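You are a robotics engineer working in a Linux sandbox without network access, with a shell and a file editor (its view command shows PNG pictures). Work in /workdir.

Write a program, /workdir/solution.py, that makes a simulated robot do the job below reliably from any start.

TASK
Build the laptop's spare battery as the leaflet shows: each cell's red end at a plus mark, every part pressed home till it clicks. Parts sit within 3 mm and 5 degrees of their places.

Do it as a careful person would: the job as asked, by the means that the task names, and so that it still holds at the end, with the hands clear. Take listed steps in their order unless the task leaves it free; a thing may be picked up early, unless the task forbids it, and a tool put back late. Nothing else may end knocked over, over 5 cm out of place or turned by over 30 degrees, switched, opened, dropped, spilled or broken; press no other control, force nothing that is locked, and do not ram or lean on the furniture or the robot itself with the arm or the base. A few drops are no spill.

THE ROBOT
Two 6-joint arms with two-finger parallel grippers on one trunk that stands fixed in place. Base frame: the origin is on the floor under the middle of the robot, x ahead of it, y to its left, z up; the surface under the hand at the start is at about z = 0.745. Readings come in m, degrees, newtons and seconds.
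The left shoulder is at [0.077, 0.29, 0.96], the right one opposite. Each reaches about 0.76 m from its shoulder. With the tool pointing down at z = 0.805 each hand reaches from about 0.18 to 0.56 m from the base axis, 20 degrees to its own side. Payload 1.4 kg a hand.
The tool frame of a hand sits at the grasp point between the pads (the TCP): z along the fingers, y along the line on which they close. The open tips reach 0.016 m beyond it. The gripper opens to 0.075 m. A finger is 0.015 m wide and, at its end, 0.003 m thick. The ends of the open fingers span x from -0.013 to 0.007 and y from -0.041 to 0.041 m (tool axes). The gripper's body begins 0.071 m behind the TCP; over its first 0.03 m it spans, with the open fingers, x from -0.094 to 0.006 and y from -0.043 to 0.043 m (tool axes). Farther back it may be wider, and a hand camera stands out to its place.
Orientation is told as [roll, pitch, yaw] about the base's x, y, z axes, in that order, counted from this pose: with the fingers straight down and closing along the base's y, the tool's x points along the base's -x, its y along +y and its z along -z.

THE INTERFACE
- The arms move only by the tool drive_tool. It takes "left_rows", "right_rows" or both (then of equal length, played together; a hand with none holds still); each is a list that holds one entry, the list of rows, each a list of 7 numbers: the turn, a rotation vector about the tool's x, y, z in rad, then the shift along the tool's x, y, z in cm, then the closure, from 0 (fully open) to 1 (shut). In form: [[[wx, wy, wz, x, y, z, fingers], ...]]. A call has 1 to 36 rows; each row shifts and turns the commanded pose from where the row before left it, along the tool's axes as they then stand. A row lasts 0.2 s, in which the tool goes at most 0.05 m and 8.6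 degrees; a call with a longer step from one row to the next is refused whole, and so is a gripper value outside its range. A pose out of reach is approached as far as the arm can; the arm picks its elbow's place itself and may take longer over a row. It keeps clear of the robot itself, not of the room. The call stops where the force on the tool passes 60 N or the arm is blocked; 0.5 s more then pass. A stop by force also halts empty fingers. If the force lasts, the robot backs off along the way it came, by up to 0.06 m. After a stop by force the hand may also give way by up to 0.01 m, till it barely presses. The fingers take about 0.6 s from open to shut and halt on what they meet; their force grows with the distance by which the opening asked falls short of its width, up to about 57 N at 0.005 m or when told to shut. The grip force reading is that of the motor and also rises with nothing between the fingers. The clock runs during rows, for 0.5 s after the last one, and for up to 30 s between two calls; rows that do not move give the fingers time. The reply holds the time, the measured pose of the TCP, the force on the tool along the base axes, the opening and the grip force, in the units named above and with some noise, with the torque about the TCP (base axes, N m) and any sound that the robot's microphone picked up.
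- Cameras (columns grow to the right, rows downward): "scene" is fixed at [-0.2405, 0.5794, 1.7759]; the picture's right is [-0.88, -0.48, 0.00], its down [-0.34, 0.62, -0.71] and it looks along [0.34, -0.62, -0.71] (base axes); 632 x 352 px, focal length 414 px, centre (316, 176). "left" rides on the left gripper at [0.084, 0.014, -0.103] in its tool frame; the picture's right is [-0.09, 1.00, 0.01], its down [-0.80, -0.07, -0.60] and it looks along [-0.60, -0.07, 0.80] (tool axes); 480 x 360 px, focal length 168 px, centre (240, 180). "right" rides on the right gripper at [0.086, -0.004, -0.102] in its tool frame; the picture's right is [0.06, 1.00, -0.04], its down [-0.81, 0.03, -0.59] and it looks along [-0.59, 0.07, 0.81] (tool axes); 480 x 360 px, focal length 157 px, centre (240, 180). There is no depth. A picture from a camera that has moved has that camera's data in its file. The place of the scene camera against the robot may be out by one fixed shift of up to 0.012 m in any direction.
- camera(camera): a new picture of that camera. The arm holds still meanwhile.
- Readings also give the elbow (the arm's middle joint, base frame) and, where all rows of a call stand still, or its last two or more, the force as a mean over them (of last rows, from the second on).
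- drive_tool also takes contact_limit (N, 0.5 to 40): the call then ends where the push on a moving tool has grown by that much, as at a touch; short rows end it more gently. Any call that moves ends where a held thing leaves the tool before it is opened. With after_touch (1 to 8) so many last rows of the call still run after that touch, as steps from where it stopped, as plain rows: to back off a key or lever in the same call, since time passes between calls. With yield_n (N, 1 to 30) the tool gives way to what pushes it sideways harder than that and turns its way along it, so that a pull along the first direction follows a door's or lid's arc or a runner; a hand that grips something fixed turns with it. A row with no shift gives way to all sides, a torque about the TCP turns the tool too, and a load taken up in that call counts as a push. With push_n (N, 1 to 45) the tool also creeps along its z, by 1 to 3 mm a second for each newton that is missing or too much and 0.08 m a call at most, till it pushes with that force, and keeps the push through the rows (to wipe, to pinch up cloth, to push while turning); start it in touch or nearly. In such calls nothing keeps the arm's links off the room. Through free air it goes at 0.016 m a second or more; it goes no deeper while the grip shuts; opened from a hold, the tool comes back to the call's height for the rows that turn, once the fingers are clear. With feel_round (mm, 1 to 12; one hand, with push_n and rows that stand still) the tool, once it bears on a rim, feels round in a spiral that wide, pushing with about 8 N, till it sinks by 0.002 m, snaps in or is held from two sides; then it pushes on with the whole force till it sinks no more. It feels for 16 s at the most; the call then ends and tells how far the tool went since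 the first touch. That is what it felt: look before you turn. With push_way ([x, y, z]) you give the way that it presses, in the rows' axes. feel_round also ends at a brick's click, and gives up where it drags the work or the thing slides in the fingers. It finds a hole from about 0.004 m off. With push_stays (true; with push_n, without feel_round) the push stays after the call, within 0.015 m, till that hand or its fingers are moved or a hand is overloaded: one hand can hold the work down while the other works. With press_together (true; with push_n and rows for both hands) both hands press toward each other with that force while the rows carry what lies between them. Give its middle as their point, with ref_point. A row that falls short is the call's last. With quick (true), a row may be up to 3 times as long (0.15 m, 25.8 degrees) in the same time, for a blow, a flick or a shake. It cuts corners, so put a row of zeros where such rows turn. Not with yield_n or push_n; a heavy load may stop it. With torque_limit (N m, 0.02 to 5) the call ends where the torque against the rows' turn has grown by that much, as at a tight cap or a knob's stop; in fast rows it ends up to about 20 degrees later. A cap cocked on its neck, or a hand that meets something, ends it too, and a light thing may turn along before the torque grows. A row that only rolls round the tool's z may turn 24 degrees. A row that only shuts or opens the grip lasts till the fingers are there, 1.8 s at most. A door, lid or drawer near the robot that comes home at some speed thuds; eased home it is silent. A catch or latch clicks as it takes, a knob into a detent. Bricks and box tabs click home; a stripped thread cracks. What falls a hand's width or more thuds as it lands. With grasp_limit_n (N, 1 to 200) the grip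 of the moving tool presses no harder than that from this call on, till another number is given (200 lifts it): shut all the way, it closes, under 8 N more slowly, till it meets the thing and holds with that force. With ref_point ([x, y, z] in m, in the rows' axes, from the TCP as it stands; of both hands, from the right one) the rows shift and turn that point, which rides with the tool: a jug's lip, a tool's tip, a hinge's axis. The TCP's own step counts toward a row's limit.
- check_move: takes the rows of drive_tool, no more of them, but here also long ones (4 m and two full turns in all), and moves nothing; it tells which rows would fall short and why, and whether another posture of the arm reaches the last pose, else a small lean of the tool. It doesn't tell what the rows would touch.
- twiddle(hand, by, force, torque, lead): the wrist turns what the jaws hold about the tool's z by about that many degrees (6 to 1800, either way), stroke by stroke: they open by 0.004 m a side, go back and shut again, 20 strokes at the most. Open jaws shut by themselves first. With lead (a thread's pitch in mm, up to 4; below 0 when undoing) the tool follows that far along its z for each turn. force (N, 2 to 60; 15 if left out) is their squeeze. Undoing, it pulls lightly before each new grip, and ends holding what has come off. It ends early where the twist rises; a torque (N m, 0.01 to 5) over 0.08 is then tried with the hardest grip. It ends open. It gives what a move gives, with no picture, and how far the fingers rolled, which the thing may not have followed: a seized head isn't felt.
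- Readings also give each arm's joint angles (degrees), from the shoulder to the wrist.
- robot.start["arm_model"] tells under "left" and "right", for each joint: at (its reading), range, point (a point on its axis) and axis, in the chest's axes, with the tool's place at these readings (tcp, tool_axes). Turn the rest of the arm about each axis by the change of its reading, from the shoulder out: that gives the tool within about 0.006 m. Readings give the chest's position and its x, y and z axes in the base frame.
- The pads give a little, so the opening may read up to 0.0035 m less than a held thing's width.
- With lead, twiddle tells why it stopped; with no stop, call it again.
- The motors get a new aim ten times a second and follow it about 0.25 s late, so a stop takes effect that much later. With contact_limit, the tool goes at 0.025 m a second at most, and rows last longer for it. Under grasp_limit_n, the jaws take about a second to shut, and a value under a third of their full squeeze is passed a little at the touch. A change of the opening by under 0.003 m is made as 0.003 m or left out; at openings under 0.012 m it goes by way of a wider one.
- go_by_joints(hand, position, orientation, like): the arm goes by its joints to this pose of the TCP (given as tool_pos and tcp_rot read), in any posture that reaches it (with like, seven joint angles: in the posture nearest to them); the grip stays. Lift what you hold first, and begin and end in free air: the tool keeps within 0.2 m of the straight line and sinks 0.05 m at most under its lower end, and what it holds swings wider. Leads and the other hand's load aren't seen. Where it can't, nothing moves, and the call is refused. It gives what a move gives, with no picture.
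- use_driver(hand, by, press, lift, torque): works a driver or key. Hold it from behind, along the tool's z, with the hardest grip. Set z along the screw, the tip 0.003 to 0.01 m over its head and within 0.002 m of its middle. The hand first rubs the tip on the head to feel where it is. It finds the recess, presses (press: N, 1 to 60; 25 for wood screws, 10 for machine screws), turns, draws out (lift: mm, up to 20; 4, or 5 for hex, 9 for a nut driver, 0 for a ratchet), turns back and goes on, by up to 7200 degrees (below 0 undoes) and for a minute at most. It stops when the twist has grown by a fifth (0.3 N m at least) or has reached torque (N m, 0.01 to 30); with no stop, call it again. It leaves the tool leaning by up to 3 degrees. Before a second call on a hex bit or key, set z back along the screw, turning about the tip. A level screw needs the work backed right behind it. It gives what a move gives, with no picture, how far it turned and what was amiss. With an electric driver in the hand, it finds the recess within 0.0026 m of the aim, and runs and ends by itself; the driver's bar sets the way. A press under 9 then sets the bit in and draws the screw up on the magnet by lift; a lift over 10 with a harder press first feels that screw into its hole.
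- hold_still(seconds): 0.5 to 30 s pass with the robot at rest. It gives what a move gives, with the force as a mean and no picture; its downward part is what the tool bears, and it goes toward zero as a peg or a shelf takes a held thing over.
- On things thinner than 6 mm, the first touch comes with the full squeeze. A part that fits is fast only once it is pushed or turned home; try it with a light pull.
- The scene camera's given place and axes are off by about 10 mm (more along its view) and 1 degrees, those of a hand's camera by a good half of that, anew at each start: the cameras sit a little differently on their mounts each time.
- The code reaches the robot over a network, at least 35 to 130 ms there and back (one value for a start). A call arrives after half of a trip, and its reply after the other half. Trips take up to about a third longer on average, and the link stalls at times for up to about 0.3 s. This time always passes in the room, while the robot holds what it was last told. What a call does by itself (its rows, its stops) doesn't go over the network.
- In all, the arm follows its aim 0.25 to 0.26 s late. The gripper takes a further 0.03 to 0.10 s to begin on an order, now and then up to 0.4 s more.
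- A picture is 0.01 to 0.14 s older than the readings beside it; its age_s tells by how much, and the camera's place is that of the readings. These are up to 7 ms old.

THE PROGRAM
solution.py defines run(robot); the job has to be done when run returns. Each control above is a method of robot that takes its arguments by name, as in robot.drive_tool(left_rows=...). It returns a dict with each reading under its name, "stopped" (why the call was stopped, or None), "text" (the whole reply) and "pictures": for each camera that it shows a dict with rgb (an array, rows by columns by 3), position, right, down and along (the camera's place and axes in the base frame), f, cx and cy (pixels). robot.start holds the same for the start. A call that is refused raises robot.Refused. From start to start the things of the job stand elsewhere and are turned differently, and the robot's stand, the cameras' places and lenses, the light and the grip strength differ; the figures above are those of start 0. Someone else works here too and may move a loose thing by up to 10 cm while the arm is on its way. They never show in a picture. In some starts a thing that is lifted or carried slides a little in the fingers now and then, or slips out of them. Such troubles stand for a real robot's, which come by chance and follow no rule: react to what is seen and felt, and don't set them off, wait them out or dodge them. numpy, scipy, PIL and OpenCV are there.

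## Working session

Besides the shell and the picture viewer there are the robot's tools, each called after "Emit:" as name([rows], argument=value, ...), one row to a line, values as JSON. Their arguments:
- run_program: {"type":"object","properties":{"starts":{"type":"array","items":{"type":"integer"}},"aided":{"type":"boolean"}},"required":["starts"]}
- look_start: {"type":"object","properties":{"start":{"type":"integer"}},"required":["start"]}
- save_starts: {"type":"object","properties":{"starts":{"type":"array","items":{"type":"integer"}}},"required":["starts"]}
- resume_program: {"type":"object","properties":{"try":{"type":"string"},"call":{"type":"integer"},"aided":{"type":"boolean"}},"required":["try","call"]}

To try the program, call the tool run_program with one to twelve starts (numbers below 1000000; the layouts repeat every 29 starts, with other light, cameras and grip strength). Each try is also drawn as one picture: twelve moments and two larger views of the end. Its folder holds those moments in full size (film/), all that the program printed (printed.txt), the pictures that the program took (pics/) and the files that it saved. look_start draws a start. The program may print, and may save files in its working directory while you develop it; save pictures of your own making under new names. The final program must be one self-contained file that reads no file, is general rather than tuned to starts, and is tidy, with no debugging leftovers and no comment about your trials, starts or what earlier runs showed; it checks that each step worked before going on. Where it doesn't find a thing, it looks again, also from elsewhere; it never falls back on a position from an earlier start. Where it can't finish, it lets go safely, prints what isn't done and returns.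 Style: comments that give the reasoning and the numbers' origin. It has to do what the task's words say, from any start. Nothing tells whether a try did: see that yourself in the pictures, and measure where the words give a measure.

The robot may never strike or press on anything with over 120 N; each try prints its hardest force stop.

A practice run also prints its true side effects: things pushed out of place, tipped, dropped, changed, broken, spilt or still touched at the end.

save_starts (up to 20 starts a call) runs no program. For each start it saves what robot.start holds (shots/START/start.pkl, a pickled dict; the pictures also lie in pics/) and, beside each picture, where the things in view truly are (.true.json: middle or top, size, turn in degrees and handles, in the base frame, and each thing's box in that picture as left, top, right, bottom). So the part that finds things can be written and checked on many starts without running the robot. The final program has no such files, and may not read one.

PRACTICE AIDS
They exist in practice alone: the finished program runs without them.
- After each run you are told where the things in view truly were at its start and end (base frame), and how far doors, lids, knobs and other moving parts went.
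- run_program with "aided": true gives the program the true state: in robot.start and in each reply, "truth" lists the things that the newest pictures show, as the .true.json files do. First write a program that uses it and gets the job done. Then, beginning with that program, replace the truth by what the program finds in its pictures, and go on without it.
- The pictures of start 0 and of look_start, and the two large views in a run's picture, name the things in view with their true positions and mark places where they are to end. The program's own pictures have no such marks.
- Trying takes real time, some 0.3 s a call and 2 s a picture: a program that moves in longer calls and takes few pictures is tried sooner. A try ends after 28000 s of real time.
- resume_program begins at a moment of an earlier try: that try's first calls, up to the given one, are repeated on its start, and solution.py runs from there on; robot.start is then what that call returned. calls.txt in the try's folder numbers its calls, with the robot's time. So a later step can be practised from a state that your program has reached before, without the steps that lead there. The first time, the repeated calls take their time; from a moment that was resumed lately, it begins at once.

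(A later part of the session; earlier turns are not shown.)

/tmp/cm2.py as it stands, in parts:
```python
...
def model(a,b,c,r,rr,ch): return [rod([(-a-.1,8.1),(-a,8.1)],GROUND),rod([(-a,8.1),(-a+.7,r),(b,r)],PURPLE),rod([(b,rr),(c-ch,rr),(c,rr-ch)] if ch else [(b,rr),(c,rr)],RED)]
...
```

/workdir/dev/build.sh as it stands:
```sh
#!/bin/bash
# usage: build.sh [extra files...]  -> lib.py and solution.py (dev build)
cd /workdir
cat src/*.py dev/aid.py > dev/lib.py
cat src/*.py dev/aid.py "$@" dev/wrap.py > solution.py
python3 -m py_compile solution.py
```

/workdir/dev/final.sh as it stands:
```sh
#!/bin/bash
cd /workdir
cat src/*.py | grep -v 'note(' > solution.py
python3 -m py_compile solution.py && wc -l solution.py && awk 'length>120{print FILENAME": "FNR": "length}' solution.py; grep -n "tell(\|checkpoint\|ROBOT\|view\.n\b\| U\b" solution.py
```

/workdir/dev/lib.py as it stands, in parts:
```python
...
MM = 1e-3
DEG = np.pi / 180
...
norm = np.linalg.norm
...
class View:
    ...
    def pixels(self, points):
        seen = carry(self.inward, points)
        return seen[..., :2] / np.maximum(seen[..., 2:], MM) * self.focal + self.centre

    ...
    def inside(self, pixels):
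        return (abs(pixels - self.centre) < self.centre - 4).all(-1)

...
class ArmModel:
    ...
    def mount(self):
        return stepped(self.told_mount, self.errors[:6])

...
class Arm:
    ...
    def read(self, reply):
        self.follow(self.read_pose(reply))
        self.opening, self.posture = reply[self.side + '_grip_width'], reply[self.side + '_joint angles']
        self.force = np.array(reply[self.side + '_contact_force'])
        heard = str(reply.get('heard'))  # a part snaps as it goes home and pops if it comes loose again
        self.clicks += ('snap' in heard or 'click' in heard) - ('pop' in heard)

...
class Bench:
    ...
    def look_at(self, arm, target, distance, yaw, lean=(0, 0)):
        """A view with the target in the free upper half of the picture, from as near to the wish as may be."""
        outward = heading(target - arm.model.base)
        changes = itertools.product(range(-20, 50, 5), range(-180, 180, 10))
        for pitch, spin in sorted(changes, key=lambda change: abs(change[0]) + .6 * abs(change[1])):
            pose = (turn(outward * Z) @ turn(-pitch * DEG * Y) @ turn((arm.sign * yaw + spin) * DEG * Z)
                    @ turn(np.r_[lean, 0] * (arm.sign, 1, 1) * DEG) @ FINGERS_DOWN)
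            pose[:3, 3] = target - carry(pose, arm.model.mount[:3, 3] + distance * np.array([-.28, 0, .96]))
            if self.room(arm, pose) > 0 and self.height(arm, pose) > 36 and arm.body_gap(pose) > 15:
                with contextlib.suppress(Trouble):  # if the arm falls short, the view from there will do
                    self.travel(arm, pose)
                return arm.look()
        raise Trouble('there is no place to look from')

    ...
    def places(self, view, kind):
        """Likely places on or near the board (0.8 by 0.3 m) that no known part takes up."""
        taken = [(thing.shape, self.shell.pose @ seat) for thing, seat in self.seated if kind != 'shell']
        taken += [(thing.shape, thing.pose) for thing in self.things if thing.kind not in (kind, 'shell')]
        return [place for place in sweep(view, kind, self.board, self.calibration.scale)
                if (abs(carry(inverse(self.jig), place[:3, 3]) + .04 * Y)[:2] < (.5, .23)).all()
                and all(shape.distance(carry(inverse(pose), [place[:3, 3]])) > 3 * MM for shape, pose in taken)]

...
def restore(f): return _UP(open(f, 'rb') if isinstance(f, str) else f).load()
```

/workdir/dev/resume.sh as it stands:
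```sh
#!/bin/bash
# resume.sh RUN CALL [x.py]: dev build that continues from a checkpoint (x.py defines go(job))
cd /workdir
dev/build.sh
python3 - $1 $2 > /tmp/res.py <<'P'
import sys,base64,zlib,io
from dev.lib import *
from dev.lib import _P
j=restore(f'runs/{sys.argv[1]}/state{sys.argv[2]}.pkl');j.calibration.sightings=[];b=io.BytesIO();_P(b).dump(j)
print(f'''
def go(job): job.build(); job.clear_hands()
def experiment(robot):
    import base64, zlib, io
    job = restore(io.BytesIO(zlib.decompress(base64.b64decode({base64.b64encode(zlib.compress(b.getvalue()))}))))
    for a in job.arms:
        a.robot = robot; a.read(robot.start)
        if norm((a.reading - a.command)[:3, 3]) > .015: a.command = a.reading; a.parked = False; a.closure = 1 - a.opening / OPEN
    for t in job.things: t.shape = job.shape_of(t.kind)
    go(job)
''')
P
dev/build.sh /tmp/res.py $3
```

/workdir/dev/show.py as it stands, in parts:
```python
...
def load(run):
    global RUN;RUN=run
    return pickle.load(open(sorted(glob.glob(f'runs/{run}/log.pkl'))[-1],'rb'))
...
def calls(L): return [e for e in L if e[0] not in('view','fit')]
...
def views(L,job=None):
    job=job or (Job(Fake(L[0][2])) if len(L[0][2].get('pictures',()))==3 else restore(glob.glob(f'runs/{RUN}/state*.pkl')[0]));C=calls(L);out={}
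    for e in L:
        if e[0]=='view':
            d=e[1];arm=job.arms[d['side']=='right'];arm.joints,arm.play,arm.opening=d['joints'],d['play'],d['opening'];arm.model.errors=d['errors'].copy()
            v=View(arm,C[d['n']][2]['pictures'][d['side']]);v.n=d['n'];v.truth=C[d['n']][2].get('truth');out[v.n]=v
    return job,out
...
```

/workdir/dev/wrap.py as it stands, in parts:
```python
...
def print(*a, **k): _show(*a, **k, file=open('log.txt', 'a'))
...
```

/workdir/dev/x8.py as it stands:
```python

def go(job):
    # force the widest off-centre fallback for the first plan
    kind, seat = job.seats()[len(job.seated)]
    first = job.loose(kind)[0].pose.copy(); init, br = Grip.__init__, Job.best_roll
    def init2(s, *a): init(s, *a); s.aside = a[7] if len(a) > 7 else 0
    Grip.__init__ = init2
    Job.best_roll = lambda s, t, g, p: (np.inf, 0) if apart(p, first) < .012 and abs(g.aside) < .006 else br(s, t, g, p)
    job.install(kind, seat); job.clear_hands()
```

```bash
cd /workdir; grep -n "identify.*guard" runs/047_start65/log.txt | cut -c1-110 | head -14; sed -i 's/^    first = job.loose/    if not job.loose(kind): job.search(kind)\n    first = job.loose/' dev/x8.py; cat > dev/sw.py <<'EOF'
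from dev.show import *
import dev.lib as lib
for run,kind,name,hi in (('047_start65','guard board','guard board',104),('047_start71','connector','battery connector',163)):
    L=load(run);job,V=views(L,restore(f'runs/{run}/state{hi}.pkl'))
    T=np.array(next(t['centre'] for c in calls(L) for t in c[2].get('truth',[]) if t['name']==name))
    for n,v in V.items():
        if 62<n<=hi and v.camera[2,3]>1.0:
            px=v.pixels(T);P=job.places(v,kind)
            print(run,n,px.round(),bool(v.inside(px)),any(t['name']==name for t in v.truth),[round(norm(p[:2,3]-T[:2])/MM) for p in P[:5]])
EOF
python3 -m dev.sw; dev/resume.sh 047_start65 523 dev/x8.py
```

```text
135: identify 80 guard board [8.5 8.5 7.5 6.5] [ 0.  0. -1.] [356.2 -15.5 765.9]
137: identify 82 guard board [12.1 12.1 11.5 11.4] [0. 0. 1.] [355.7 -15.5 774.4]
139: identify 84 guard board [19.  18.4 17.7 14.7] [ 0.  0. -1.] [357.  -19.8 767.8]
141: identify 86 guard board [29.2 26.9 26.4 24.3] [0. 0. 1.] [354.8 -15.9 772.3]
143: identify 88 guard board [34.8 34.4 34.3 27.6] [ 0.  0. -1.] [355.9 -19.3 766.1]
144: identify 96 guard board [4.7 4.5 4.4 4.3] [0. 0. 1.] [421.3 236.2 767.7]
303: identify 530 guard board [11.7 10.   8.7  7.2] [0. 0. 1.] [ 177.7 -420.6  768.9]
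304: identify 535 guard board [22.9 20.  18.7 15.2] [0. 0. 1.] [ 177.7 -421.   770. ]
305: identify 540 guard board [33.1 29.3 27.2 23.1] [0. 0. 1.] [ 178.  -420.8  769.7]
047_start65 63 [183.  62.] True True [14, 22]
047_start65 65 [228. 114.] True True [9]
047_start65 67 [128. -37.] False True []
047_start65 69 [195.  42.] True True [11, 22]
047_start65 71 [266. -66.] False True []
047_start65 73 [129.  73.] True True [11, 24, 69]
047_start65 75 [ 157. -214.] False True []
047_start65 78 [225. 268.] True True [450]
047_start65 90 [ 69. 221.] True True []
047_start65 92 [-41. 148.] False False []
047_start65 94 [-44022. -93277.] False False [704]
047_start65 99 [185.  62.] True True [12, 24]
047_start71 64 [141.  59.] True True [5, 192, 235, 280, 203]
047_start71 66 [ 200. -207.] False True [408, 411, 192, 355, 151]
047_start71 68 [209.  47.] True True [5, 421, 357, 148, 298]
047_start71 70 [190.  54.] True True [6, 357, 408, 296, 135]
047_start71 82 [192.  55.] True True [4, 355, 402, 135, 419]
047_start71 84 [221. 116.] True True [3, 157, 354, 144, 83]
047_start71 86 [147. -50.] False True [149, 356, 76, 276]
047_start71 94 [206.  39.] True True [4, 357, 419, 148, 297]
047_start71 96 [306. -60.] False True [430, 77, 273, 386, 359]
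047_start71 103 [136.  63.] True True [4, 196, 187, 280, 258]
047_start71 105 [ 196. -215.] False True [411, 407, 193, 199, 387]
047_start71 130 [185. 254.] True True [530, 319, 509, 364, 247]
047_start71 132 [-51. 150.] False True [483, 657, 347, 464, 409]
047_start71 138 [-227.   36.] False True [274, 586, 263, 729, 742]
047_start71 163 [ -26319. -121050.] False True [659, 646, 694, 617, 733]
```

Emit:
resume_program(try="047_start65", call=523, aided=true)

```text
start 65: the program ran to its end; ended at 919 s after 96 calls; force stops 0; side effects: none; picture: runs/054_start65/film.png
truly, at the start (base frame, m): battery cell middle [0.263, 0.19, 0.768], turned -92.0 degrees; battery cell middle [0.323, 0.188, 0.768], turned 88.0 degrees; battery cell middle [0.429, 0.243, 0.768], turned 43.0 degrees; battery cell middle [0.28, 0.067, 0.768], turned -104.0 degrees; battery cell middle [0.32, 0.103, 0.768], turned 88.0 degrees; battery cell middle [0.465, 0.11, 0.768], turned 45.0 degrees; battery connector middle [0.228, -0.38, 0.767], turned 125.0 degrees; battery lid middle [0.384, -0.425, 0.769], turned -9.0 degrees; battery shell middle [0.369, -0.113, 0.768], turned -92.0 degrees; teal battery work board middle [0.329, -0.112, 0.756], turned -92.0 degrees; battery leaflet middle [0.668, -0.218, 0.881], turned -83.0 degrees
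truly, at the end (base frame, m): battery cell middle [0.38, -0.162, 0.771], turned -92.0 degrees; battery cell middle [0.384, -0.029, 0.771], turned -92.0 degrees; battery cell middle [0.358, -0.095, 0.772], turned -92.0 degrees; battery cell middle [0.382, -0.095, 0.771], turned -92.0 degrees; battery cell middle [0.356, -0.161, 0.771], turned -92.0 degrees; battery cell middle [0.36, -0.028, 0.772], turned -91.0 degrees; guard board middle [0.367, -0.205, 0.773], turned -92.0 degrees; battery connector middle [0.228, -0.38, 0.767], turned 124.0 degrees; battery lid middle [0.384, -0.425, 0.769], turned -9.0 degrees; battery shell middle [0.369, -0.113, 0.768], turned -92.0 degrees; teal battery work board middle [0.329, -0.112, 0.756], turned -92.0 degrees; water bottle middle [-0.114, 0.564, 0.96], turned 31.0 degrees
```

```bash
cd /workdir; grep "PLAN\|grip\|TROUBLE\|snap\|Error\|cpu\|short\|identify" runs/054_start65/log.txt | cut -c1-150; dev/final.sh
```

```text
 identify 5 guard board [14.1  7.8  7.8  7.6] [0. 0. 1.] [ 178.1 -420.6  770.6]
 identify 9 guard board [28.3 15.3 15.3 15.3] [0. 0. 1.] [ 177.5 -421.1  771.3]
PLAN guard board 7.24 19.2 right [0. 1. 0.] 23.03 0 True
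 grip 18.4 18.8 [ 0.2 -0.1 -0.2  0.7  0.4 -0.4]
PLAN guard board 1.71 6.88 right [ 0. -1.  0.] -11.4 0 False
 grip 18.3 18.8 [ 0.   0.   0.  -0.1  1.2  0.3]
   [87] ['heard: snap']
cpu 42 None
1742 solution.py
```

```bash
cd /workdir; cat > dev/lk.py <<'EOF'
from dev.show import *
import dev.lib as lib,time
job=restore('runs/047_start65/state104.pkl');arm=job.arms[1];got=[];job.travel=lambda a,p:got.append(p);arm.look=lambda:None
for op in (.075,.04):
  arm.opening=op
  for y in (-.42,-.3,0):
    out=[]
    for x in (.2,.185,.17,.155):
        T=np.array([x,y,job.board+.005])
        try: job.look_at(arm,T,.165,20);c=got[-1]@arm.model.mount;d=T-c[:3,3];out.append('%d/%d'%(norm(d)/MM,np.arccos(-d[2]/norm(d))/DEG))
        except Trouble: out.append('none')
    print(op,y,*out)
EOF
python3 -m dev.lk; cat > /tmp/e.py <<'EOF'
from dev.ed import *
sub('src/70_bench.py', '''        changes = itertools.product(range(-20, 50, 5), range(-180, 180, 10))
        for pitch, spin in sorted(changes, key=lambda change: abs(change[0]) + .6 * abs(change[1])):
''', '''        changes = sorted(itertools.product(range(-20, 50, 5), range(-180, 180, 10)),
                         key=lambda change: abs(change[0]) + .6 * abs(change[1]))
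        for away, (pitch, spin) in itertools.product((distance, distance + .03, distance + .06), changes):
''', "arm.model.mount[:3, 3] + distance * np.array", "arm.model.mount[:3, 3] + away * np.array")
EOF
python3 -c "exec(open('/tmp/e.py').read())"; cat src/*.py dev/aid.py > dev/lib.py; echo; python3 -m dev.lk
```

```text
0.075 -0.42 164/11 164/7 none none
0.075 -0.3 164/13 none none none
0.075 0 none none none none
0.04 -0.42 164/11 164/11 164/6 none
0.04 -0.3 164/10 164/12 none none
0.04 0 164/6 none none none

0.075 -0.42 164/11 164/7 194/4 none
0.075 -0.3 164/13 194/7 194/12 none
0.075 0 194/15 194/29 none none
0.04 -0.42 164/11 164/11 164/6 none
0.04 -0.3 164/10 164/12 194/12 194/15
0.04 0 164/6 194/29 none none
```

```bash
cd /workdir; dev/final.sh; cp solution.py dev/final_v3.py; diff dev/final_v2.py solution.py | grep -c '^[<>]'
```

```text
1743 solution.py
25
```

Emit:
run_program(starts=[136,139,140,142,144,145,147,152,158,164,181,187])

```text
start 136: the program ran to its end; ended at 1130 s after 762 calls; force stops 0; side effects: none; picture: runs/055_start136/film.png
truly, at the start (base frame, m): battery cell middle [0.327, 0.291, 0.773], turned -2.0 degrees; battery cell middle [0.393, 0.292, 0.773], turned 87.0 degrees; battery cell middle [0.54, 0.251, 0.773], turned -84.0 degrees; battery cell middle [0.327, 0.162, 0.773], turned -56.0 degrees; battery cell middle [0.425, 0.137, 0.773], turned -86.0 degrees; battery cell middle [0.557, 0.167, 0.773], turned -30.0 degrees; guard board middle [0.378, -0.349, 0.771], turned -83.0 degrees; battery connector middle [0.365, -0.462, 0.771], turned -20.0 degrees; battery lid middle [0.566, -0.39, 0.773], turned 145.0 degrees; teal battery work board middle [0.454, -0.078, 0.761], turned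 -86.0 degrees; battery shell middle [0.492, -0.075, 0.773], turned -86.0 degrees
truly, at the end (base frame, m): battery cell middle [0.483, -0.125, 0.776], turned -85.0 degrees; battery cell middle [0.479, -0.058, 0.776], turned -86.0 degrees; battery cell middle [0.498, 0.01, 0.776], turned -86.0 degrees; battery cell middle [0.503, -0.057, 0.776], turned -86.0 degrees; battery cell middle [0.474, 0.008, 0.776], turned -86.0 degrees; battery lid middle [0.492, -0.076, 0.779], turned -86.0 degrees
The battery is built: every part has clicked home.

start 139: the program ran to its end; ended at 1905 s after 909 calls; force stops 0; side effects: none; picture: runs/055_start139/film.png
truly, at the start (base frame, m): battery cell middle [0.317, 0.174, 0.766], turned -3.0 degrees; battery cell middle [0.387, 0.232, 0.766], turned 90.0 degrees; battery cell middle [0.502, 0.275, 0.766], turned 118.0 degrees; battery cell middle [0.278, 0.128, 0.766], turned 21.0 degrees; battery cell middle [0.367, 0.083, 0.766], turned 144.0 degrees; battery cell middle [0.476, 0.124, 0.766], turned 37.0 degrees; guard board middle [0.325, -0.38, 0.765], turned 44.0 degrees; battery connector middle [0.301, -0.322, 0.764], turned 13.0 degrees; battery lid middle [0.494, -0.402, 0.766], turned -54.0 degrees; teal battery work board middle [0.402, -0.083, 0.754], turned -90.0 degrees; battery shell middle [0.44, -0.083, 0.766], turned -90.0 degrees; water bottle middle [-0.059, 0.567, 0.959], turned 32.0 degrees
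truly, at the end (base frame, m): battery cell middle [0.46, -0.129, 0.769], turned -89.0 degrees; battery cell middle [0.434, -0.002, 0.769], turned -88.0 degrees; battery cell middle [0.435, -0.066, 0.769], turned -88.0 degrees; battery cell middle [0.437, -0.13, 0.769], turned -88.0 degrees; battery cell middle [0.459, -0.065, 0.769], turned -89.0 degrees; battery cell middle [0.457, -0.002, 0.769], turned -89.0 degrees; guard board middle [0.449, -0.171, 0.77], turned -89.0 degrees; battery connector middle [0.38, -0.181, 0.764], turned 6.0 degrees; battery lid middle [0.505, -0.402, 0.766], turned -53.0 degrees; water bottle middle [-0.059, 0.567, 0.959], turned 32.0 degrees
Setback with the cell: stopped in row 6 (left hand): the held thing left the tool.
Setback with the connector: stopped in row 3 (right hand): the held thing left the tool.
Setback with the connector: the connector is not where it was.
Setback with the connector: the fingers did not close on the connector.
Setback with the connector: the connector is not where it was.
Setback with the connector: the fingers did not close on the connector.
Setback with the connector: the connector is not where it was.
Setback with the connector: the fingers did not close on the connector.
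Setback with the connector: the connector is not where it was.
Setback with the connector: the fingers did not close on the connector.
Setback with the connector: the connector is not where it was.
Stopped: ten moves did not bring the connector home.  Not fitted: connector, lid

start 140: the program ran to its end; ended at 1101 s after 767 calls; force stops 0; side effects: none; picture: runs/055_start140/film.png
truly, at the start (base frame, m): battery cell middle [0.266, 0.214, 0.766], turned 93.0 degrees; battery cell middle [0.325, 0.217, 0.766], turned -87.0 degrees; battery cell middle [0.457, 0.255, 0.766], turned -62.0 degrees; battery cell middle [0.218, 0.153, 0.766], turned 79.0 degrees; battery cell middle [0.33, 0.13, 0.766], turned -87.0 degrees; battery cell middle [0.413, 0.101, 0.766], turned 41.0 degrees; guard board middle [0.359, -0.46, 0.765], turned -137.0 degrees; battery connector middle [0.229, -0.35, 0.764], turned 51.0 degrees; battery lid middle [0.489, -0.33, 0.766], turned 93.0 degrees; battery shell middle [0.395, -0.089, 0.768], turned -87.0 degrees; teal battery work board middle [0.356, -0.089, 0.754], turned -87.0 degrees
truly, at the end (base frame, m): battery cell middle [0.403, -0.001, 0.77], turned -87.0 degrees; battery cell middle [0.386, -0.14, 0.772], turned -86.0 degrees; battery cell middle [0.378, -0.002, 0.77], turned -87.0 degrees; battery lid middle [0.396, -0.089, 0.774], turned -87.0 degrees; battery shell middle [0.396, -0.089, 0.768], turned -87.0 degrees; teal battery work board middle [0.356, -0.089, 0.754], turned -87.0 degrees
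The battery is built: every part has clicked home.

start 142: the program ran to its end; ended at 1048 s after 761 calls; force stops 0; side effects: none; picture: runs/055_start142/film.png
truly, at the start (base frame, m): battery cell middle [0.225, 0.237, 0.765], turned -79.0 degrees; battery cell middle [0.352, 0.282, 0.765], turned -87.0 degrees; battery cell middle [0.42, 0.273, 0.765], turned 90.0 degrees; battery cell middle [0.259, 0.166, 0.765], turned 22.0 degrees; battery cell middle [0.351, 0.129, 0.765], turned -95.0 degrees; battery cell middle [0.41, 0.124, 0.765], turned -95.0 degrees; guard board middle [0.274, -0.349, 0.764], turned 126.0 degrees; battery connector middle [0.267, -0.434, 0.763], turned -96.0 degrees; battery lid middle [0.419, -0.401, 0.765], turned -139.0 degrees; battery shell middle [0.386, -0.095, 0.765], turned -95.0 degrees; teal battery work board middle [0.347, -0.091, 0.753], turned -95.0 degrees
truly, at the end (base frame, m): battery cell middle [0.377, -0.072, 0.768], turned -94.0 degrees; battery cell middle [0.382, -0.007, 0.768], turned -95.0 degrees; battery cell middle [0.372, -0.137, 0.769], turned -94.0 degrees; battery cell middle [0.4, -0.074, 0.768], turned -95.0 degrees; battery cell middle [0.406, -0.009, 0.768], turned -95.0 degrees; battery connector middle [0.378, -0.199, 0.768], turned -95.0 degrees; battery lid middle [0.387, -0.091, 0.771], turned -95.0 degrees; battery shell middle [0.387, -0.091, 0.765], turned -95.0 degrees; teal battery work board middle [0.346, -0.091, 0.753], turned -95.0 degrees
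The battery is built: every part has clicked home.

start 144: the program ran to its end; ended at 1245 s after 837 calls; force stops 1, the hardest at 60 N; side effects: none; picture: runs/055_start144/film.png
truly, at the start (base frame, m): battery cell middle [0.343, 0.357, 0.759], turned 107.0 degrees; battery cell middle [0.406, 0.37, 0.759], turned 84.0 degrees; battery cell middle [0.46, 0.348, 0.759], turned 57.0 degrees; battery cell middle [0.256, 0.189, 0.759], turned -95.0 degrees; battery cell middle [0.375, 0.215, 0.759], turned -96.0 degrees; battery cell middle [0.514, 0.253, 0.759], turned 148.0 degrees; guard board middle [0.226, -0.301, 0.757], turned 10.0 degrees; battery connector middle [0.284, -0.357, 0.757], turned -110.0 degrees; battery lid middle [0.426, -0.327, 0.759], turned -44.0 degrees; teal battery work board middle [0.368, -0.01, 0.747], turned -96.0 degrees; battery shell middle [0.407, -0.014, 0.759], turned -96.0 degrees
truly, at the end (base frame, m): battery cell middle [0.407, 0.078, 0.762], turned -96.0 degrees; battery cell middle [0.424, 0.011, 0.762], turned -96.0 degrees; battery cell middle [0.417, -0.054, 0.762], turned -96.0 degrees; battery cell middle [0.4, 0.013, 0.762], turned -95.0 degrees; battery cell middle [0.43, 0.075, 0.762], turned -95.0 degrees; battery cell middle [0.394, -0.052, 0.762], turned -95.0 degrees; guard board middle [0.401, -0.095, 0.763], turned -96.0 degrees; battery connector middle [0.4, -0.113, 0.761], turned -95.0 degrees; battery lid middle [0.41, -0.006, 0.765], turned -96.0 degrees
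Setback with the guard board: the guard board is not where it was.
Setback with the connector: the connector is not where it was.
The battery is built: every part has clicked home.

start 145: the program ran to its end; ended at 940 s after 692 calls; force stops 0; side effects: none; picture: runs/055_start145/film.png
truly, at the start (base frame, m): battery cell middle [0.326, 0.294, 0.765], turned 86.0 degrees; battery cell middle [0.411, 0.298, 0.765], turned 105.0 degrees; battery cell middle [0.522, 0.273, 0.765], turned -19.0 degrees; battery cell middle [0.319, 0.205, 0.765], turned 86.0 degrees; battery cell middle [0.403, 0.188, 0.765], turned -115.0 degrees; battery cell middle [0.489, 0.172, 0.765], turned 0.0 degrees; guard board middle [0.375, -0.304, 0.764], turned 49.0 degrees; battery connector middle [0.265, -0.253, 0.763], turned 106.0 degrees; battery lid middle [0.447, -0.357, 0.765], turned -84.0 degrees; teal battery work board middle [0.375, -0.024, 0.753], turned -94.0 degrees; battery shell middle [0.414, -0.023, 0.769], turned -94.0 degrees; battery leaflet middle [0.715, -0.085, 0.878], turned -85.0 degrees
truly, at the end (base frame, m): battery cell middle [0.424, -0.068, 0.77], turned -94.0 degrees; battery cell middle [0.404, 0.005, 0.773], turned -94.0 degrees; battery cell middle [0.43, 0.003, 0.771], turned -94.0 degrees; battery cell middle [0.399, -0.066, 0.772], turned -95.0 degrees; guard board middle [0.408, -0.114, 0.772], turned -95.0 degrees; battery connector middle [0.407, -0.133, 0.77], turned -94.0 degrees; battery lid middle [0.416, -0.016, 0.775], turned -94.0 degrees; water bottle middle [0.0, 0.734, 0.957], turned 36.0 degrees
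The battery is built: every part has clicked home.

start 147: the program ran to its end; ended at 1619 s after 971 calls; force stops 1, the hardest at 60 N; side effects: none; picture: runs/055_start147/film.png
truly, at the start (base frame, m): battery cell middle [0.288, 0.258, 0.775], turned -83.0 degrees; battery cell middle [0.387, 0.266, 0.775], turned -81.0 degrees; battery cell middle [0.476, 0.164, 0.775], turned -80.0 degrees; battery cell middle [0.346, 0.109, 0.775], turned 97.0 degrees; battery cell middle [0.376, 0.151, 0.775], turned -85.0 degrees; battery cell middle [0.52, 0.175, 0.775], turned 98.0 degrees; guard board middle [0.254, -0.409, 0.762], turned -155.0 degrees; battery connector middle [0.348, -0.292, 0.773], turned -34.0 degrees; battery lid middle [0.483, -0.359, 0.775], turned 175.0 degrees; teal battery work board middle [0.41, -0.061, 0.762], turned -85.0 degrees; battery shell middle [0.446, -0.057, 0.778], turned -85.0 degrees; water bottle middle [-0.11, 0.572, 0.966], turned 38.0 degrees
truly, at the end (base frame, m): battery cell middle [0.423, 0.025, 0.782], turned -87.0 degrees; battery cell middle [0.448, 0.026, 0.782], turned -88.0 degrees; battery cell middle [0.429, -0.113, 0.782], turned -87.0 degrees; guard board middle [0.443, -0.158, 0.783], turned -88.0 degrees; battery lid middle [0.439, -0.062, 0.785], turned -88.0 degrees; water bottle middle [-0.11, 0.572, 0.966], turned 38.0 degrees
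Setback with the connector: the connector is not where it was.
Setback with the connector: the connector is not where it was.
Setback with the connector: the connector is not where it was.
Setback with the connector: the connector is not where it was.
The battery is built: every part has clicked home.

start 152: the program ran to its end; ended at 1045 s after 741 calls; force stops 0; side effects: none; picture: runs/055_start152/film.png
truly, at the start (base frame, m): battery cell middle [0.263, 0.19, 0.768], turned -92.0 degrees; battery cell middle [0.323, 0.188, 0.768], turned 88.0 degrees; battery cell middle [0.429, 0.242, 0.768], turned 43.0 degrees; battery cell middle [0.28, 0.067, 0.768], turned -104.0 degrees; battery cell middle [0.32, 0.102, 0.768], turned 88.0 degrees; battery cell middle [0.465, 0.11, 0.768], turned 45.0 degrees; battery lid middle [0.384, -0.425, 0.769], turned -9.0 degrees; battery shell middle [0.369, -0.113, 0.768], turned -92.0 degrees; teal battery work board middle [0.329, -0.112, 0.756], turned -92.0 degrees; battery leaflet middle [0.668, -0.218, 0.881], turned -83.0 degrees; hinge pack middle [0.525, -0.38, 0.63], turned -47.0 degrees; parcel tray middle [0.584, -0.318, 0.624], turned -44.0 degrees
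truly, at the end (base frame, m): battery cell middle [0.38, -0.161, 0.771], turned -92.0 degrees; battery cell middle [0.36, -0.028, 0.771], turned -91.0 degrees; battery cell middle [0.384, -0.029, 0.771], turned -92.0 degrees; battery cell middle [0.382, -0.095, 0.771], turned -92.0 degrees; battery cell middle [0.358, -0.094, 0.771], turned -92.0 degrees; battery connector middle [0.366, -0.223, 0.771], turned -92.0 degrees; battery lid middle [0.369, -0.113, 0.774], turned -92.0 degrees; battery shell middle [0.369, -0.113, 0.768], turned -92.0 degrees; teal battery work board middle [0.329, -0.112, 0.756], turned -92.0 degrees; water bottle middle [-0.114, 0.564, 0.96], turned 31.0 degrees; hinge pack middle [0.525, -0.38, 0.63], turned -47.0 degrees
The battery is built: every part has clicked home.

start 158: the program ran to its end; ended at 1145 s after 788 calls; force stops 0; side effects: none; picture: runs/055_start158/film.png
truly, at the start (base frame, m): battery cell middle [0.256, 0.264, 0.756], turned -155.0 degrees; battery cell middle [0.381, 0.297, 0.756], turned 48.0 degrees; battery cell middle [0.48, 0.167, 0.756], turned -148.0 degrees; battery cell middle [0.238, 0.132, 0.756], turned 134.0 degrees; battery cell middle [0.357, 0.144, 0.756], turned -97.0 degrees; battery cell middle [0.414, 0.083, 0.756], turned 64.0 degrees; guard board middle [0.336, -0.295, 0.754], turned -14.0 degrees; battery lid middle [0.456, -0.335, 0.756], turned -138.0 degrees; battery shell middle [0.383, -0.078, 0.756], turned -97.0 degrees; teal battery work board middle [0.346, -0.074, 0.744], turned -97.0 degrees; battery leaflet middle [0.698, -0.01, 0.869], turned -109.0 degrees
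truly, at the end (base frame, m): battery cell middle [0.365, -0.125, 0.76], turned -96.0 degrees; battery cell middle [0.398, -0.061, 0.759], turned -97.0 degrees; battery cell middle [0.382, 0.009, 0.76], turned -96.0 degrees; battery cell middle [0.373, -0.058, 0.76], turned -96.0 degrees; battery cell middle [0.406, 0.006, 0.759], turned -97.0 degrees; battery cell middle [0.39, -0.128, 0.759], turned -97.0 degrees; guard board middle [0.372, -0.171, 0.761], turned -97.0 degrees; battery connector middle [0.37, -0.189, 0.76], turned -97.0 degrees; battery lid middle [0.384, -0.078, 0.763], turned -97.0 degrees
Setback with the cell: the cell is not where it was.
The battery is built: every part has clicked home.

start 164: the program ran to its end; ended at 988 s after 711 calls; force stops 0; side effects: none; picture: runs/055_start164/film.png
truly, at the start (base frame, m): battery cell middle [0.245, 0.306, 0.76], turned 64.0 degrees; battery cell middle [0.352, 0.299, 0.76], turned -92.0 degrees; battery cell middle [0.457, 0.252, 0.76], turned 15.0 degrees; battery cell middle [0.254, 0.182, 0.76], turned 105.0 degrees; battery cell middle [0.349, 0.209, 0.76], turned -92.0 degrees; battery cell middle [0.479, 0.175, 0.76], turned 2.0 degrees; guard board middle [0.36, -0.303, 0.759], turned 129.0 degrees; battery connector middle [0.203, -0.276, 0.759], turned 180.0 degrees; battery lid middle [0.419, -0.277, 0.761], turned -81.0 degrees; teal battery work board middle [0.355, -0.015, 0.748], turned -92.0 degrees; battery shell middle [0.392, -0.017, 0.76], turned -92.0 degrees
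truly, at the end (base frame, m): battery cell middle [0.381, 0.003, 0.763], turned -92.0 degrees; battery cell middle [0.383, 0.071, 0.763], turned -91.0 degrees; battery cell middle [0.406, 0.002, 0.763], turned -91.0 degrees; battery cell middle [0.379, -0.065, 0.763], turned -91.0 degrees; battery cell middle [0.408, 0.07, 0.763], turned -92.0 degrees; battery cell middle [0.403, -0.066, 0.763], turned -91.0 degrees; guard board middle [0.39, -0.11, 0.765], turned -92.0 degrees; battery connector middle [0.389, -0.129, 0.763], turned -92.0 degrees; battery lid middle [0.393, -0.016, 0.767], turned -92.0 degrees; water bottle middle [-0.059, 0.638, 0.952], turned -22.0 degrees
The battery is built: every part has clicked home.

start 181: the program ran to its end; ended at 1111 s after 754 calls; force stops 0; side effects: none; picture: runs/055_start181/film.png
truly, at the start (base frame, m): battery cell middle [0.263, 0.19, 0.768], turned -92.0 degrees; battery cell middle [0.323, 0.188, 0.768], turned 88.0 degrees; battery cell middle [0.429, 0.242, 0.768], turned 43.0 degrees; battery cell middle [0.28, 0.067, 0.768], turned -104.0 degrees; battery cell middle [0.32, 0.102, 0.768], turned 88.0 degrees; battery cell middle [0.465, 0.11, 0.768], turned 45.0 degrees; battery connector middle [0.228, -0.38, 0.767], turned 125.0 degrees; battery lid middle [0.384, -0.425, 0.769], turned -9.0 degrees; teal battery work board middle [0.329, -0.112, 0.756], turned -92.0 degrees; battery shell middle [0.369, -0.113, 0.768], turned -92.0 degrees; battery leaflet middle [0.668, -0.218, 0.881], turned -83.0 degrees
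truly, at the end (base frame, m): battery cell middle [0.36, -0.028, 0.771], turned -91.0 degrees; battery cell middle [0.384, -0.029, 0.772], turned -92.0 degrees; battery cell middle [0.356, -0.161, 0.771], turned -91.0 degrees; battery lid middle [0.369, -0.113, 0.775], turned -92.0 degrees; battery shell middle [0.369, -0.113, 0.768], turned -92.0 degrees; teal battery work board middle [0.329, -0.112, 0.756], turned -92.0 degrees; water bottle middle [-0.114, 0.564, 0.96], turned 31.0 degrees
Setback with the cell: stopped in row 6 (right hand): the held thing left the tool.
The battery is built: every part has clicked home.

start 187: the program ran to its end; ended at 1129 s after 755 calls; force stops 0; side effects: none; picture: runs/055_start187/film.png
truly, at the start (base frame, m): battery cell middle [0.261, 0.254, 0.756], turned -155.0 degrees; battery cell middle [0.381, 0.297, 0.756], turned 48.0 degrees; battery cell middle [0.482, 0.163, 0.756], turned -148.0 degrees; battery cell middle [0.238, 0.132, 0.756], turned 134.0 degrees; battery cell middle [0.357, 0.144, 0.756], turned -97.0 degrees; battery cell middle [0.416, 0.082, 0.756], turned 64.0 degrees; guard board middle [0.336, -0.295, 0.754], turned -14.0 degrees; battery connector middle [0.179, -0.374, 0.754], turned 66.0 degrees; battery lid middle [0.456, -0.335, 0.756], turned -138.0 degrees; battery shell middle [0.383, -0.078, 0.756], turned -97.0 degrees; teal battery work board middle [0.346, -0.074, 0.744], turned -97.0 degrees; battery leaflet middle [0.698, -0.01, 0.869], turned -109.0 degrees
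truly, at the end (base frame, m): battery cell middle [0.365, -0.125, 0.759], turned -96.0 degrees; battery cell middle [0.398, -0.061, 0.759], turned -97.0 degrees; battery cell middle [0.373, -0.058, 0.759], turned -96.0 degrees; battery cell middle [0.39, -0.128, 0.759], turned -96.0 degrees; battery cell middle [0.406, 0.006, 0.759], turned -98.0 degrees; battery cell middle [0.381, 0.009, 0.759], turned -96.0 degrees; guard board middle [0.372, -0.171, 0.761], turned -97.0 degrees; battery connector middle [0.37, -0.19, 0.76], turned -97.0 degrees; battery lid middle [0.383, -0.078, 0.763], turned -97.0 degrees; lid middle [-0.028, 0.612, 1.052], turned 26.0 degrees
The battery is built: every part has clicked home.
```

```bash
cd /workdir; cat > dev/pm.py <<'EOF'
import sys,glob,cv2,numpy as np
d='runs/'+sys.argv[1];a,b=map(int,sys.argv[2:4])
F=sorted(glob.glob(d+'/pics/*.png'),key=lambda f:int(f.split('/')[-1].split('_')[0]));F=[f for f in F if not f.split('/')[-1].startswith('000')]
N=[l.split()[0] for l in open(d+'/calls.txt') if 'camera' in l];print(len(F),len(N))
ims=[]
for f,n in list(zip(F,N))[a:b or None]:
    im=cv2.resize(cv2.imread(f)[60:220,140:340],None,fx=1.35,fy=1.35,interpolation=cv2.INTER_CUBIC);cv2.putText(im,n,(3,16),0,.6,(255,255,255),2);ims.append(im)
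while len(ims)%7: ims.append(ims[0]*0)
cv2.imwrite('v/a.png',np.vstack([np.hstack(ims[i:i+7]) for i in range(0,len(ims),7)]))
EOF
python3 dev/pm.py 055_start139 82 110
```

```text
172 172
```

View /workdir/v/a.png

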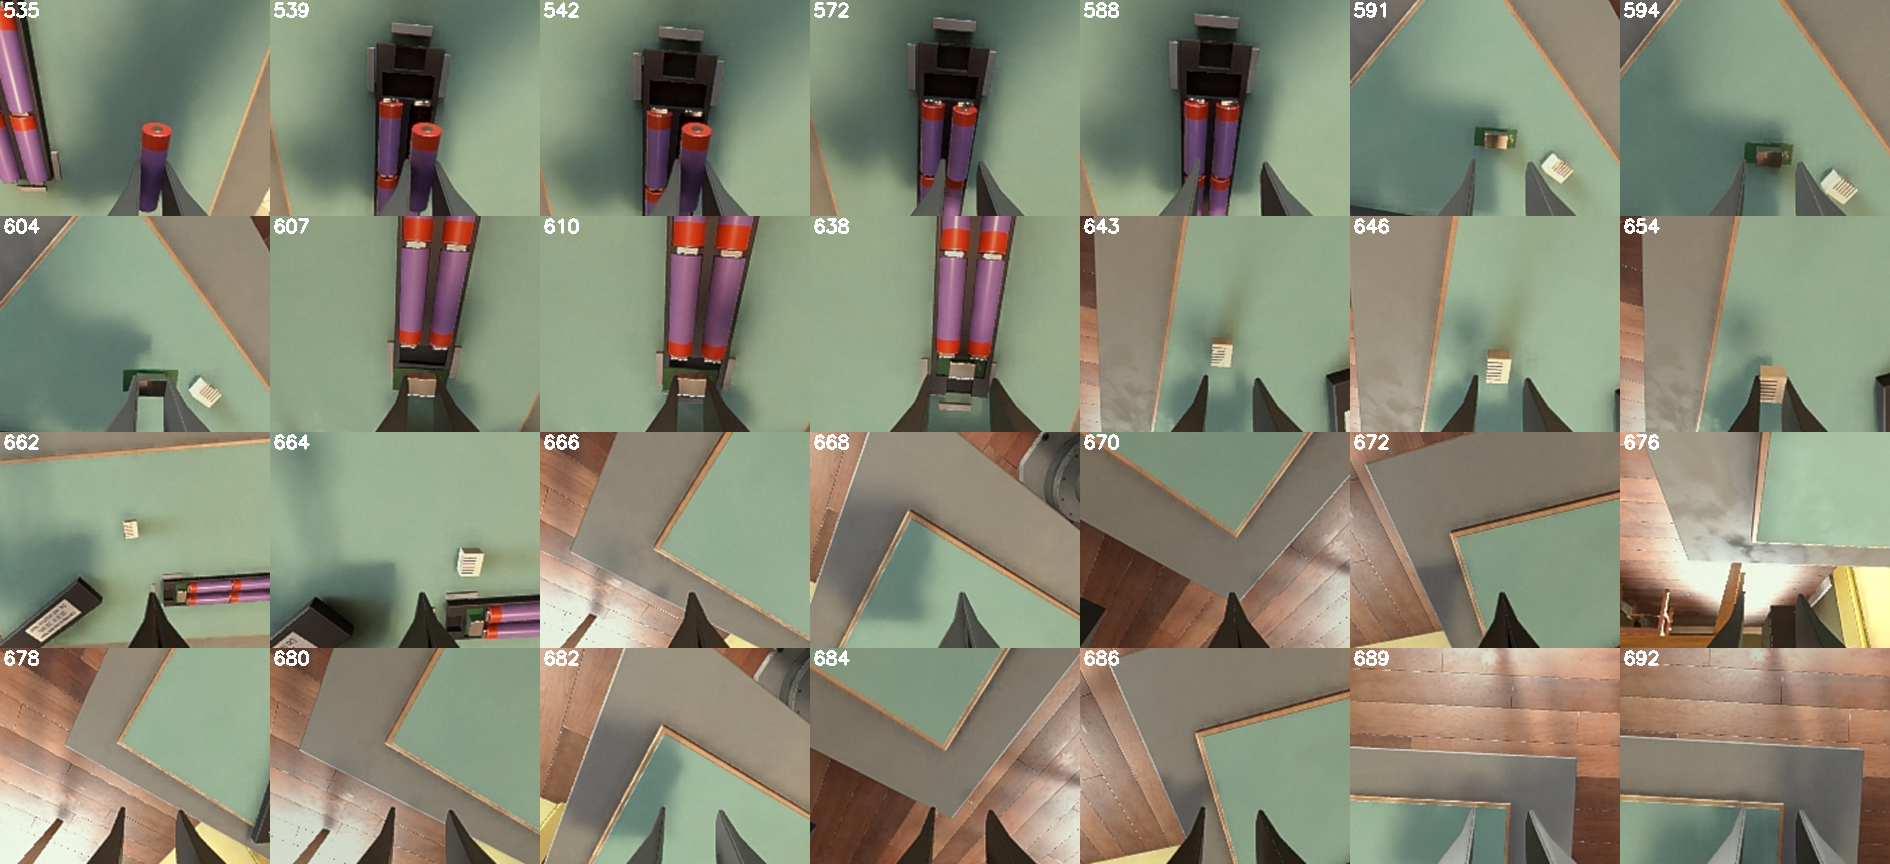

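```bash
cd /workdir; dev/build.sh
```

```text
(no output)
```

Emit:
run_program(starts=[139,147], aided=true)

```text
start 139: the program ran to its end; ended at 1132 s after 811 calls; force stops 0; side effects: none; picture: runs/056_start139/film.png
truly, at the start (base frame, m): battery cell middle [0.317, 0.174, 0.766], turned -3.0 degrees; battery cell middle [0.387, 0.232, 0.766], turned 90.0 degrees; battery cell middle [0.502, 0.275, 0.766], turned 118.0 degrees; battery cell middle [0.278, 0.128, 0.766], turned 21.0 degrees; battery cell middle [0.367, 0.083, 0.766], turned 144.0 degrees; battery cell middle [0.476, 0.124, 0.766], turned 37.0 degrees; guard board middle [0.325, -0.38, 0.765], turned 44.0 degrees; battery connector middle [0.301, -0.322, 0.764], turned 13.0 degrees; battery lid middle [0.494, -0.402, 0.766], turned -54.0 degrees; teal battery work board middle [0.402, -0.083, 0.754], turned -90.0 degrees; battery shell middle [0.44, -0.083, 0.766], turned -90.0 degrees; water bottle middle [-0.059, 0.567, 0.959], turned 32.0 degrees
truly, at the end (base frame, m): battery cell middle [0.451, -0.126, 0.769], turned -90.0 degrees; battery cell middle [0.428, 0.001, 0.769], turned -90.0 degrees; battery cell middle [0.427, -0.063, 0.769], turned -89.0 degrees; battery cell middle [0.427, -0.126, 0.769], turned -90.0 degrees; battery cell middle [0.451, -0.063, 0.769], turned -90.0 degrees; battery cell middle [0.451, 0.001, 0.769], turned -90.0 degrees; battery lid middle [0.439, -0.08, 0.772], turned -90.0 degrees; water bottle middle [-0.059, 0.567, 0.959], turned 32.0 degrees

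start 147: the program ran to its end; ended at 1683 s after 1022 calls; force stops 0; side effects: none; picture: runs/056_start147/film.png
truly, at the start (base frame, m): battery cell middle [0.288, 0.258, 0.775], turned -83.0 degrees; battery cell middle [0.387, 0.266, 0.775], turned -81.0 degrees; battery cell middle [0.476, 0.164, 0.775], turned -80.0 degrees; battery cell middle [0.346, 0.109, 0.775], turned 97.0 degrees; battery cell middle [0.376, 0.151, 0.775], turned -85.0 degrees; battery cell middle [0.52, 0.175, 0.775], turned 98.0 degrees; guard board middle [0.254, -0.409, 0.762], turned -155.0 degrees; battery connector middle [0.348, -0.292, 0.773], turned -34.0 degrees; battery lid middle [0.483, -0.359, 0.775], turned 175.0 degrees; teal battery work board middle [0.41, -0.061, 0.762], turned -85.0 degrees; battery shell middle [0.446, -0.057, 0.778], turned -85.0 degrees; water bottle middle [-0.11, 0.572, 0.966], turned 38.0 degrees
truly, at the end (base frame, m): battery cell middle [0.432, 0.051, 0.782], turned -84.0 degrees; battery cell middle [0.445, -0.087, 0.782], turned -84.0 degrees; guard board middle [0.462, -0.131, 0.783], turned -84.0 degrees; battery lid middle [0.453, -0.036, 0.785], turned -85.0 degrees; water bottle middle [-0.11, 0.572, 0.966], turned 38.0 degrees
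```

```bash
cd /workdir; cp dev/final_v3.py solution.py; for s in 139 147; do echo "-- $s"; sed -n '/===== conn/,/===== lid/p' runs/056_start$s/log.txt | grep "identify\|TROUBLE\|PLAN\|watch.*conn\|grip" | cut -c1-120 | head -34; done
```

```text
-- 139
PLAN connector 1.18 33.21 right [ 0.  0. -1.] -0.09 0 True
 watch 649 connector 0.89 0.34 [ 0.7  0.1  0.9 -0.1  0.5  0.3]
 watch 652 connector 0.86 0.54 [-0.3  0.   0.5 -0.7 -0.1  0. ]
 grip 15.2 16.27 [ 0.2  0.  -0.4  0.5  0.1  0.7]
PLAN connector 5.52 19.82 right [ 0. -1.  0.] 33.0 0 True
 watch 677 connector 0.9 0.54 [ 0.2  0.   0.  -0.1 -0.6 -0.5]
 watch 680 connector 0.89 0.62 [-0.2  0.   0.  -0.2  0.4 -0.4]
 grip 19.5 20.22 [ 0.2  0.4  0.5  0.5 -1.2  0.5]
 identify 701 connector [13.8  9.4  9.1  9.1] [0. 0. 1.] [ 338.1 -166.6  765.9]
 identify 703 connector [30.8 20.8 19.1 18.6] [0. 0. 1.] [ 339.5 -165.8  764.8]
PLAN connector 0.6 3.93 right [ 0. -1.  0.] 0.65 0 False
 watch 706 connector 1.0 0.56 [-0.1 -0.1 -0.7  0.7 -0.4 -0.2]
 watch 709 connector 1.0 0.64 [ 0.   0.   0.2 -0.2  0.  -0.9]
 grip 19.5 20.22 [-0.2  0.   0.1  0.4 -0.1 -1. ]
-- 147
PLAN connector 7.22 19.34 right [0. 1. 0.] -32.81 0 True
 watch 789 connector 0.58 0.55 [ 0.1 -0.3  0.3  0.   0.4  0.8]
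 watch 792 connector 0.45 0.55 [-0.6 -0.1  0.2 -0.8 -0.3 -0.4]
 watch 792 connector 0.51 -0.09 [ 1.1 -0.6 -0.1 -1.8 -3.7 -2.7]
TROUBLE 792 the connector is not where it was
 identify 799 connector [15.9 15.1 11.2  8.9] [1. 0. 0.] [ 347.4 -295.   768.2]
 identify 802 connector [33.6 26.7 25.6 18.9] [1. 0. 0.] [ 347.4 -295.   769.5]
PLAN connector 9.3 19.34 right [0. 1. 0.] -33.11 0 True
 watch 804 connector 0.59 -0.2 [ 0.  -0.4 -0.8  4.7 -0.1 -9.5]
 watch 807 connector 0.39 -0.01 [ 0.4 -0.6  0.  -1.1 -0.7 -0.4]
 watch 807 connector 0.46 -0.03 [  2.9   8.9   1.2 -12.   -2.6  -6.3]
TROUBLE 807 the connector is not where it was
 identify 814 connector [16.8 14.8 12.   9.1] [1. 0. 0.] [ 346.4 -295.   770.3]
 identify 817 connector [34.  26.6 25.6 18.7] [1. 0. 0.] [ 347.2 -295.1  769.9]
PLAN connector 11.25 19.34 right [0. 1. 0.] -32.97 0 True
 watch 819 connector 0.63 0.59 [ 0.2 -0.1  0.3 -0.4  0.   1.7]
 watch 822 connector 0.46 0.58 [-0.4 -0.1  0.4 -0.4 -0.3 -0.3]
 watch 822 connector 0.51 -0.17 [ 0.6 -0.1  0.5 -0.7 -4.4 -0.9]
TROUBLE 822 the connector is not where it was
 identify 829 connector [16.5 14.7 11.8  8.5] [1. 0. 0.] [ 347.2 -295.1  768.3]
 identify 832 connector [33.1 25.2 24.7 17.4] [1. 0. 0.] [ 347.3 -294.8  769.4]
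PLAN connector 13.19 19.34 right [0. 1. 0.] -32.8 0 True
 watch 834 connector 0.59 0.56 [ 1.3  0.   0.1 -0.2 -0.3  1.3]
 watch 837 connector 0.52 0.48 [ 0.1 -0.2 -0.1 -0.2 -0.6  0. ]
 watch 837 connector 0.54 0.24 [ 0.2 -0.6 -0.4 -0.6 -0.9 -0.8]
TROUBLE 837 the connector is not where it was
 identify 844 connector [16.  14.7 11.4  8.3] [1. 0. 0.] [ 347.  -295.   768.9]
 identify 847 connector [32.9 27.2 24.7 17.5] [1. 0. 0.] [ 347.3 -295.2  769.6]
PLAN connector 1.18 32.66 right [0. 0. 1.] 0.47 0 True
 watch 850 connector 0.84 0.64 [ 0.7 -0.1  0.   0.  -0.7 -0.2]
 watch 853 connector 0.88 0.65 [ 0.   0.2  0.5 -0.5  0.  -0.3]
 grip 16.5 17.56 [ 0.1  0.1 -0.1  0.7 -0.8  0.1]
PLAN connector 5.58 19.25 right [ 0. -1.  0.] 33.0 0 True
 watch 882 connector 0.92 0.66 [0.  0.  0.  0.7 0.  0.1]
```

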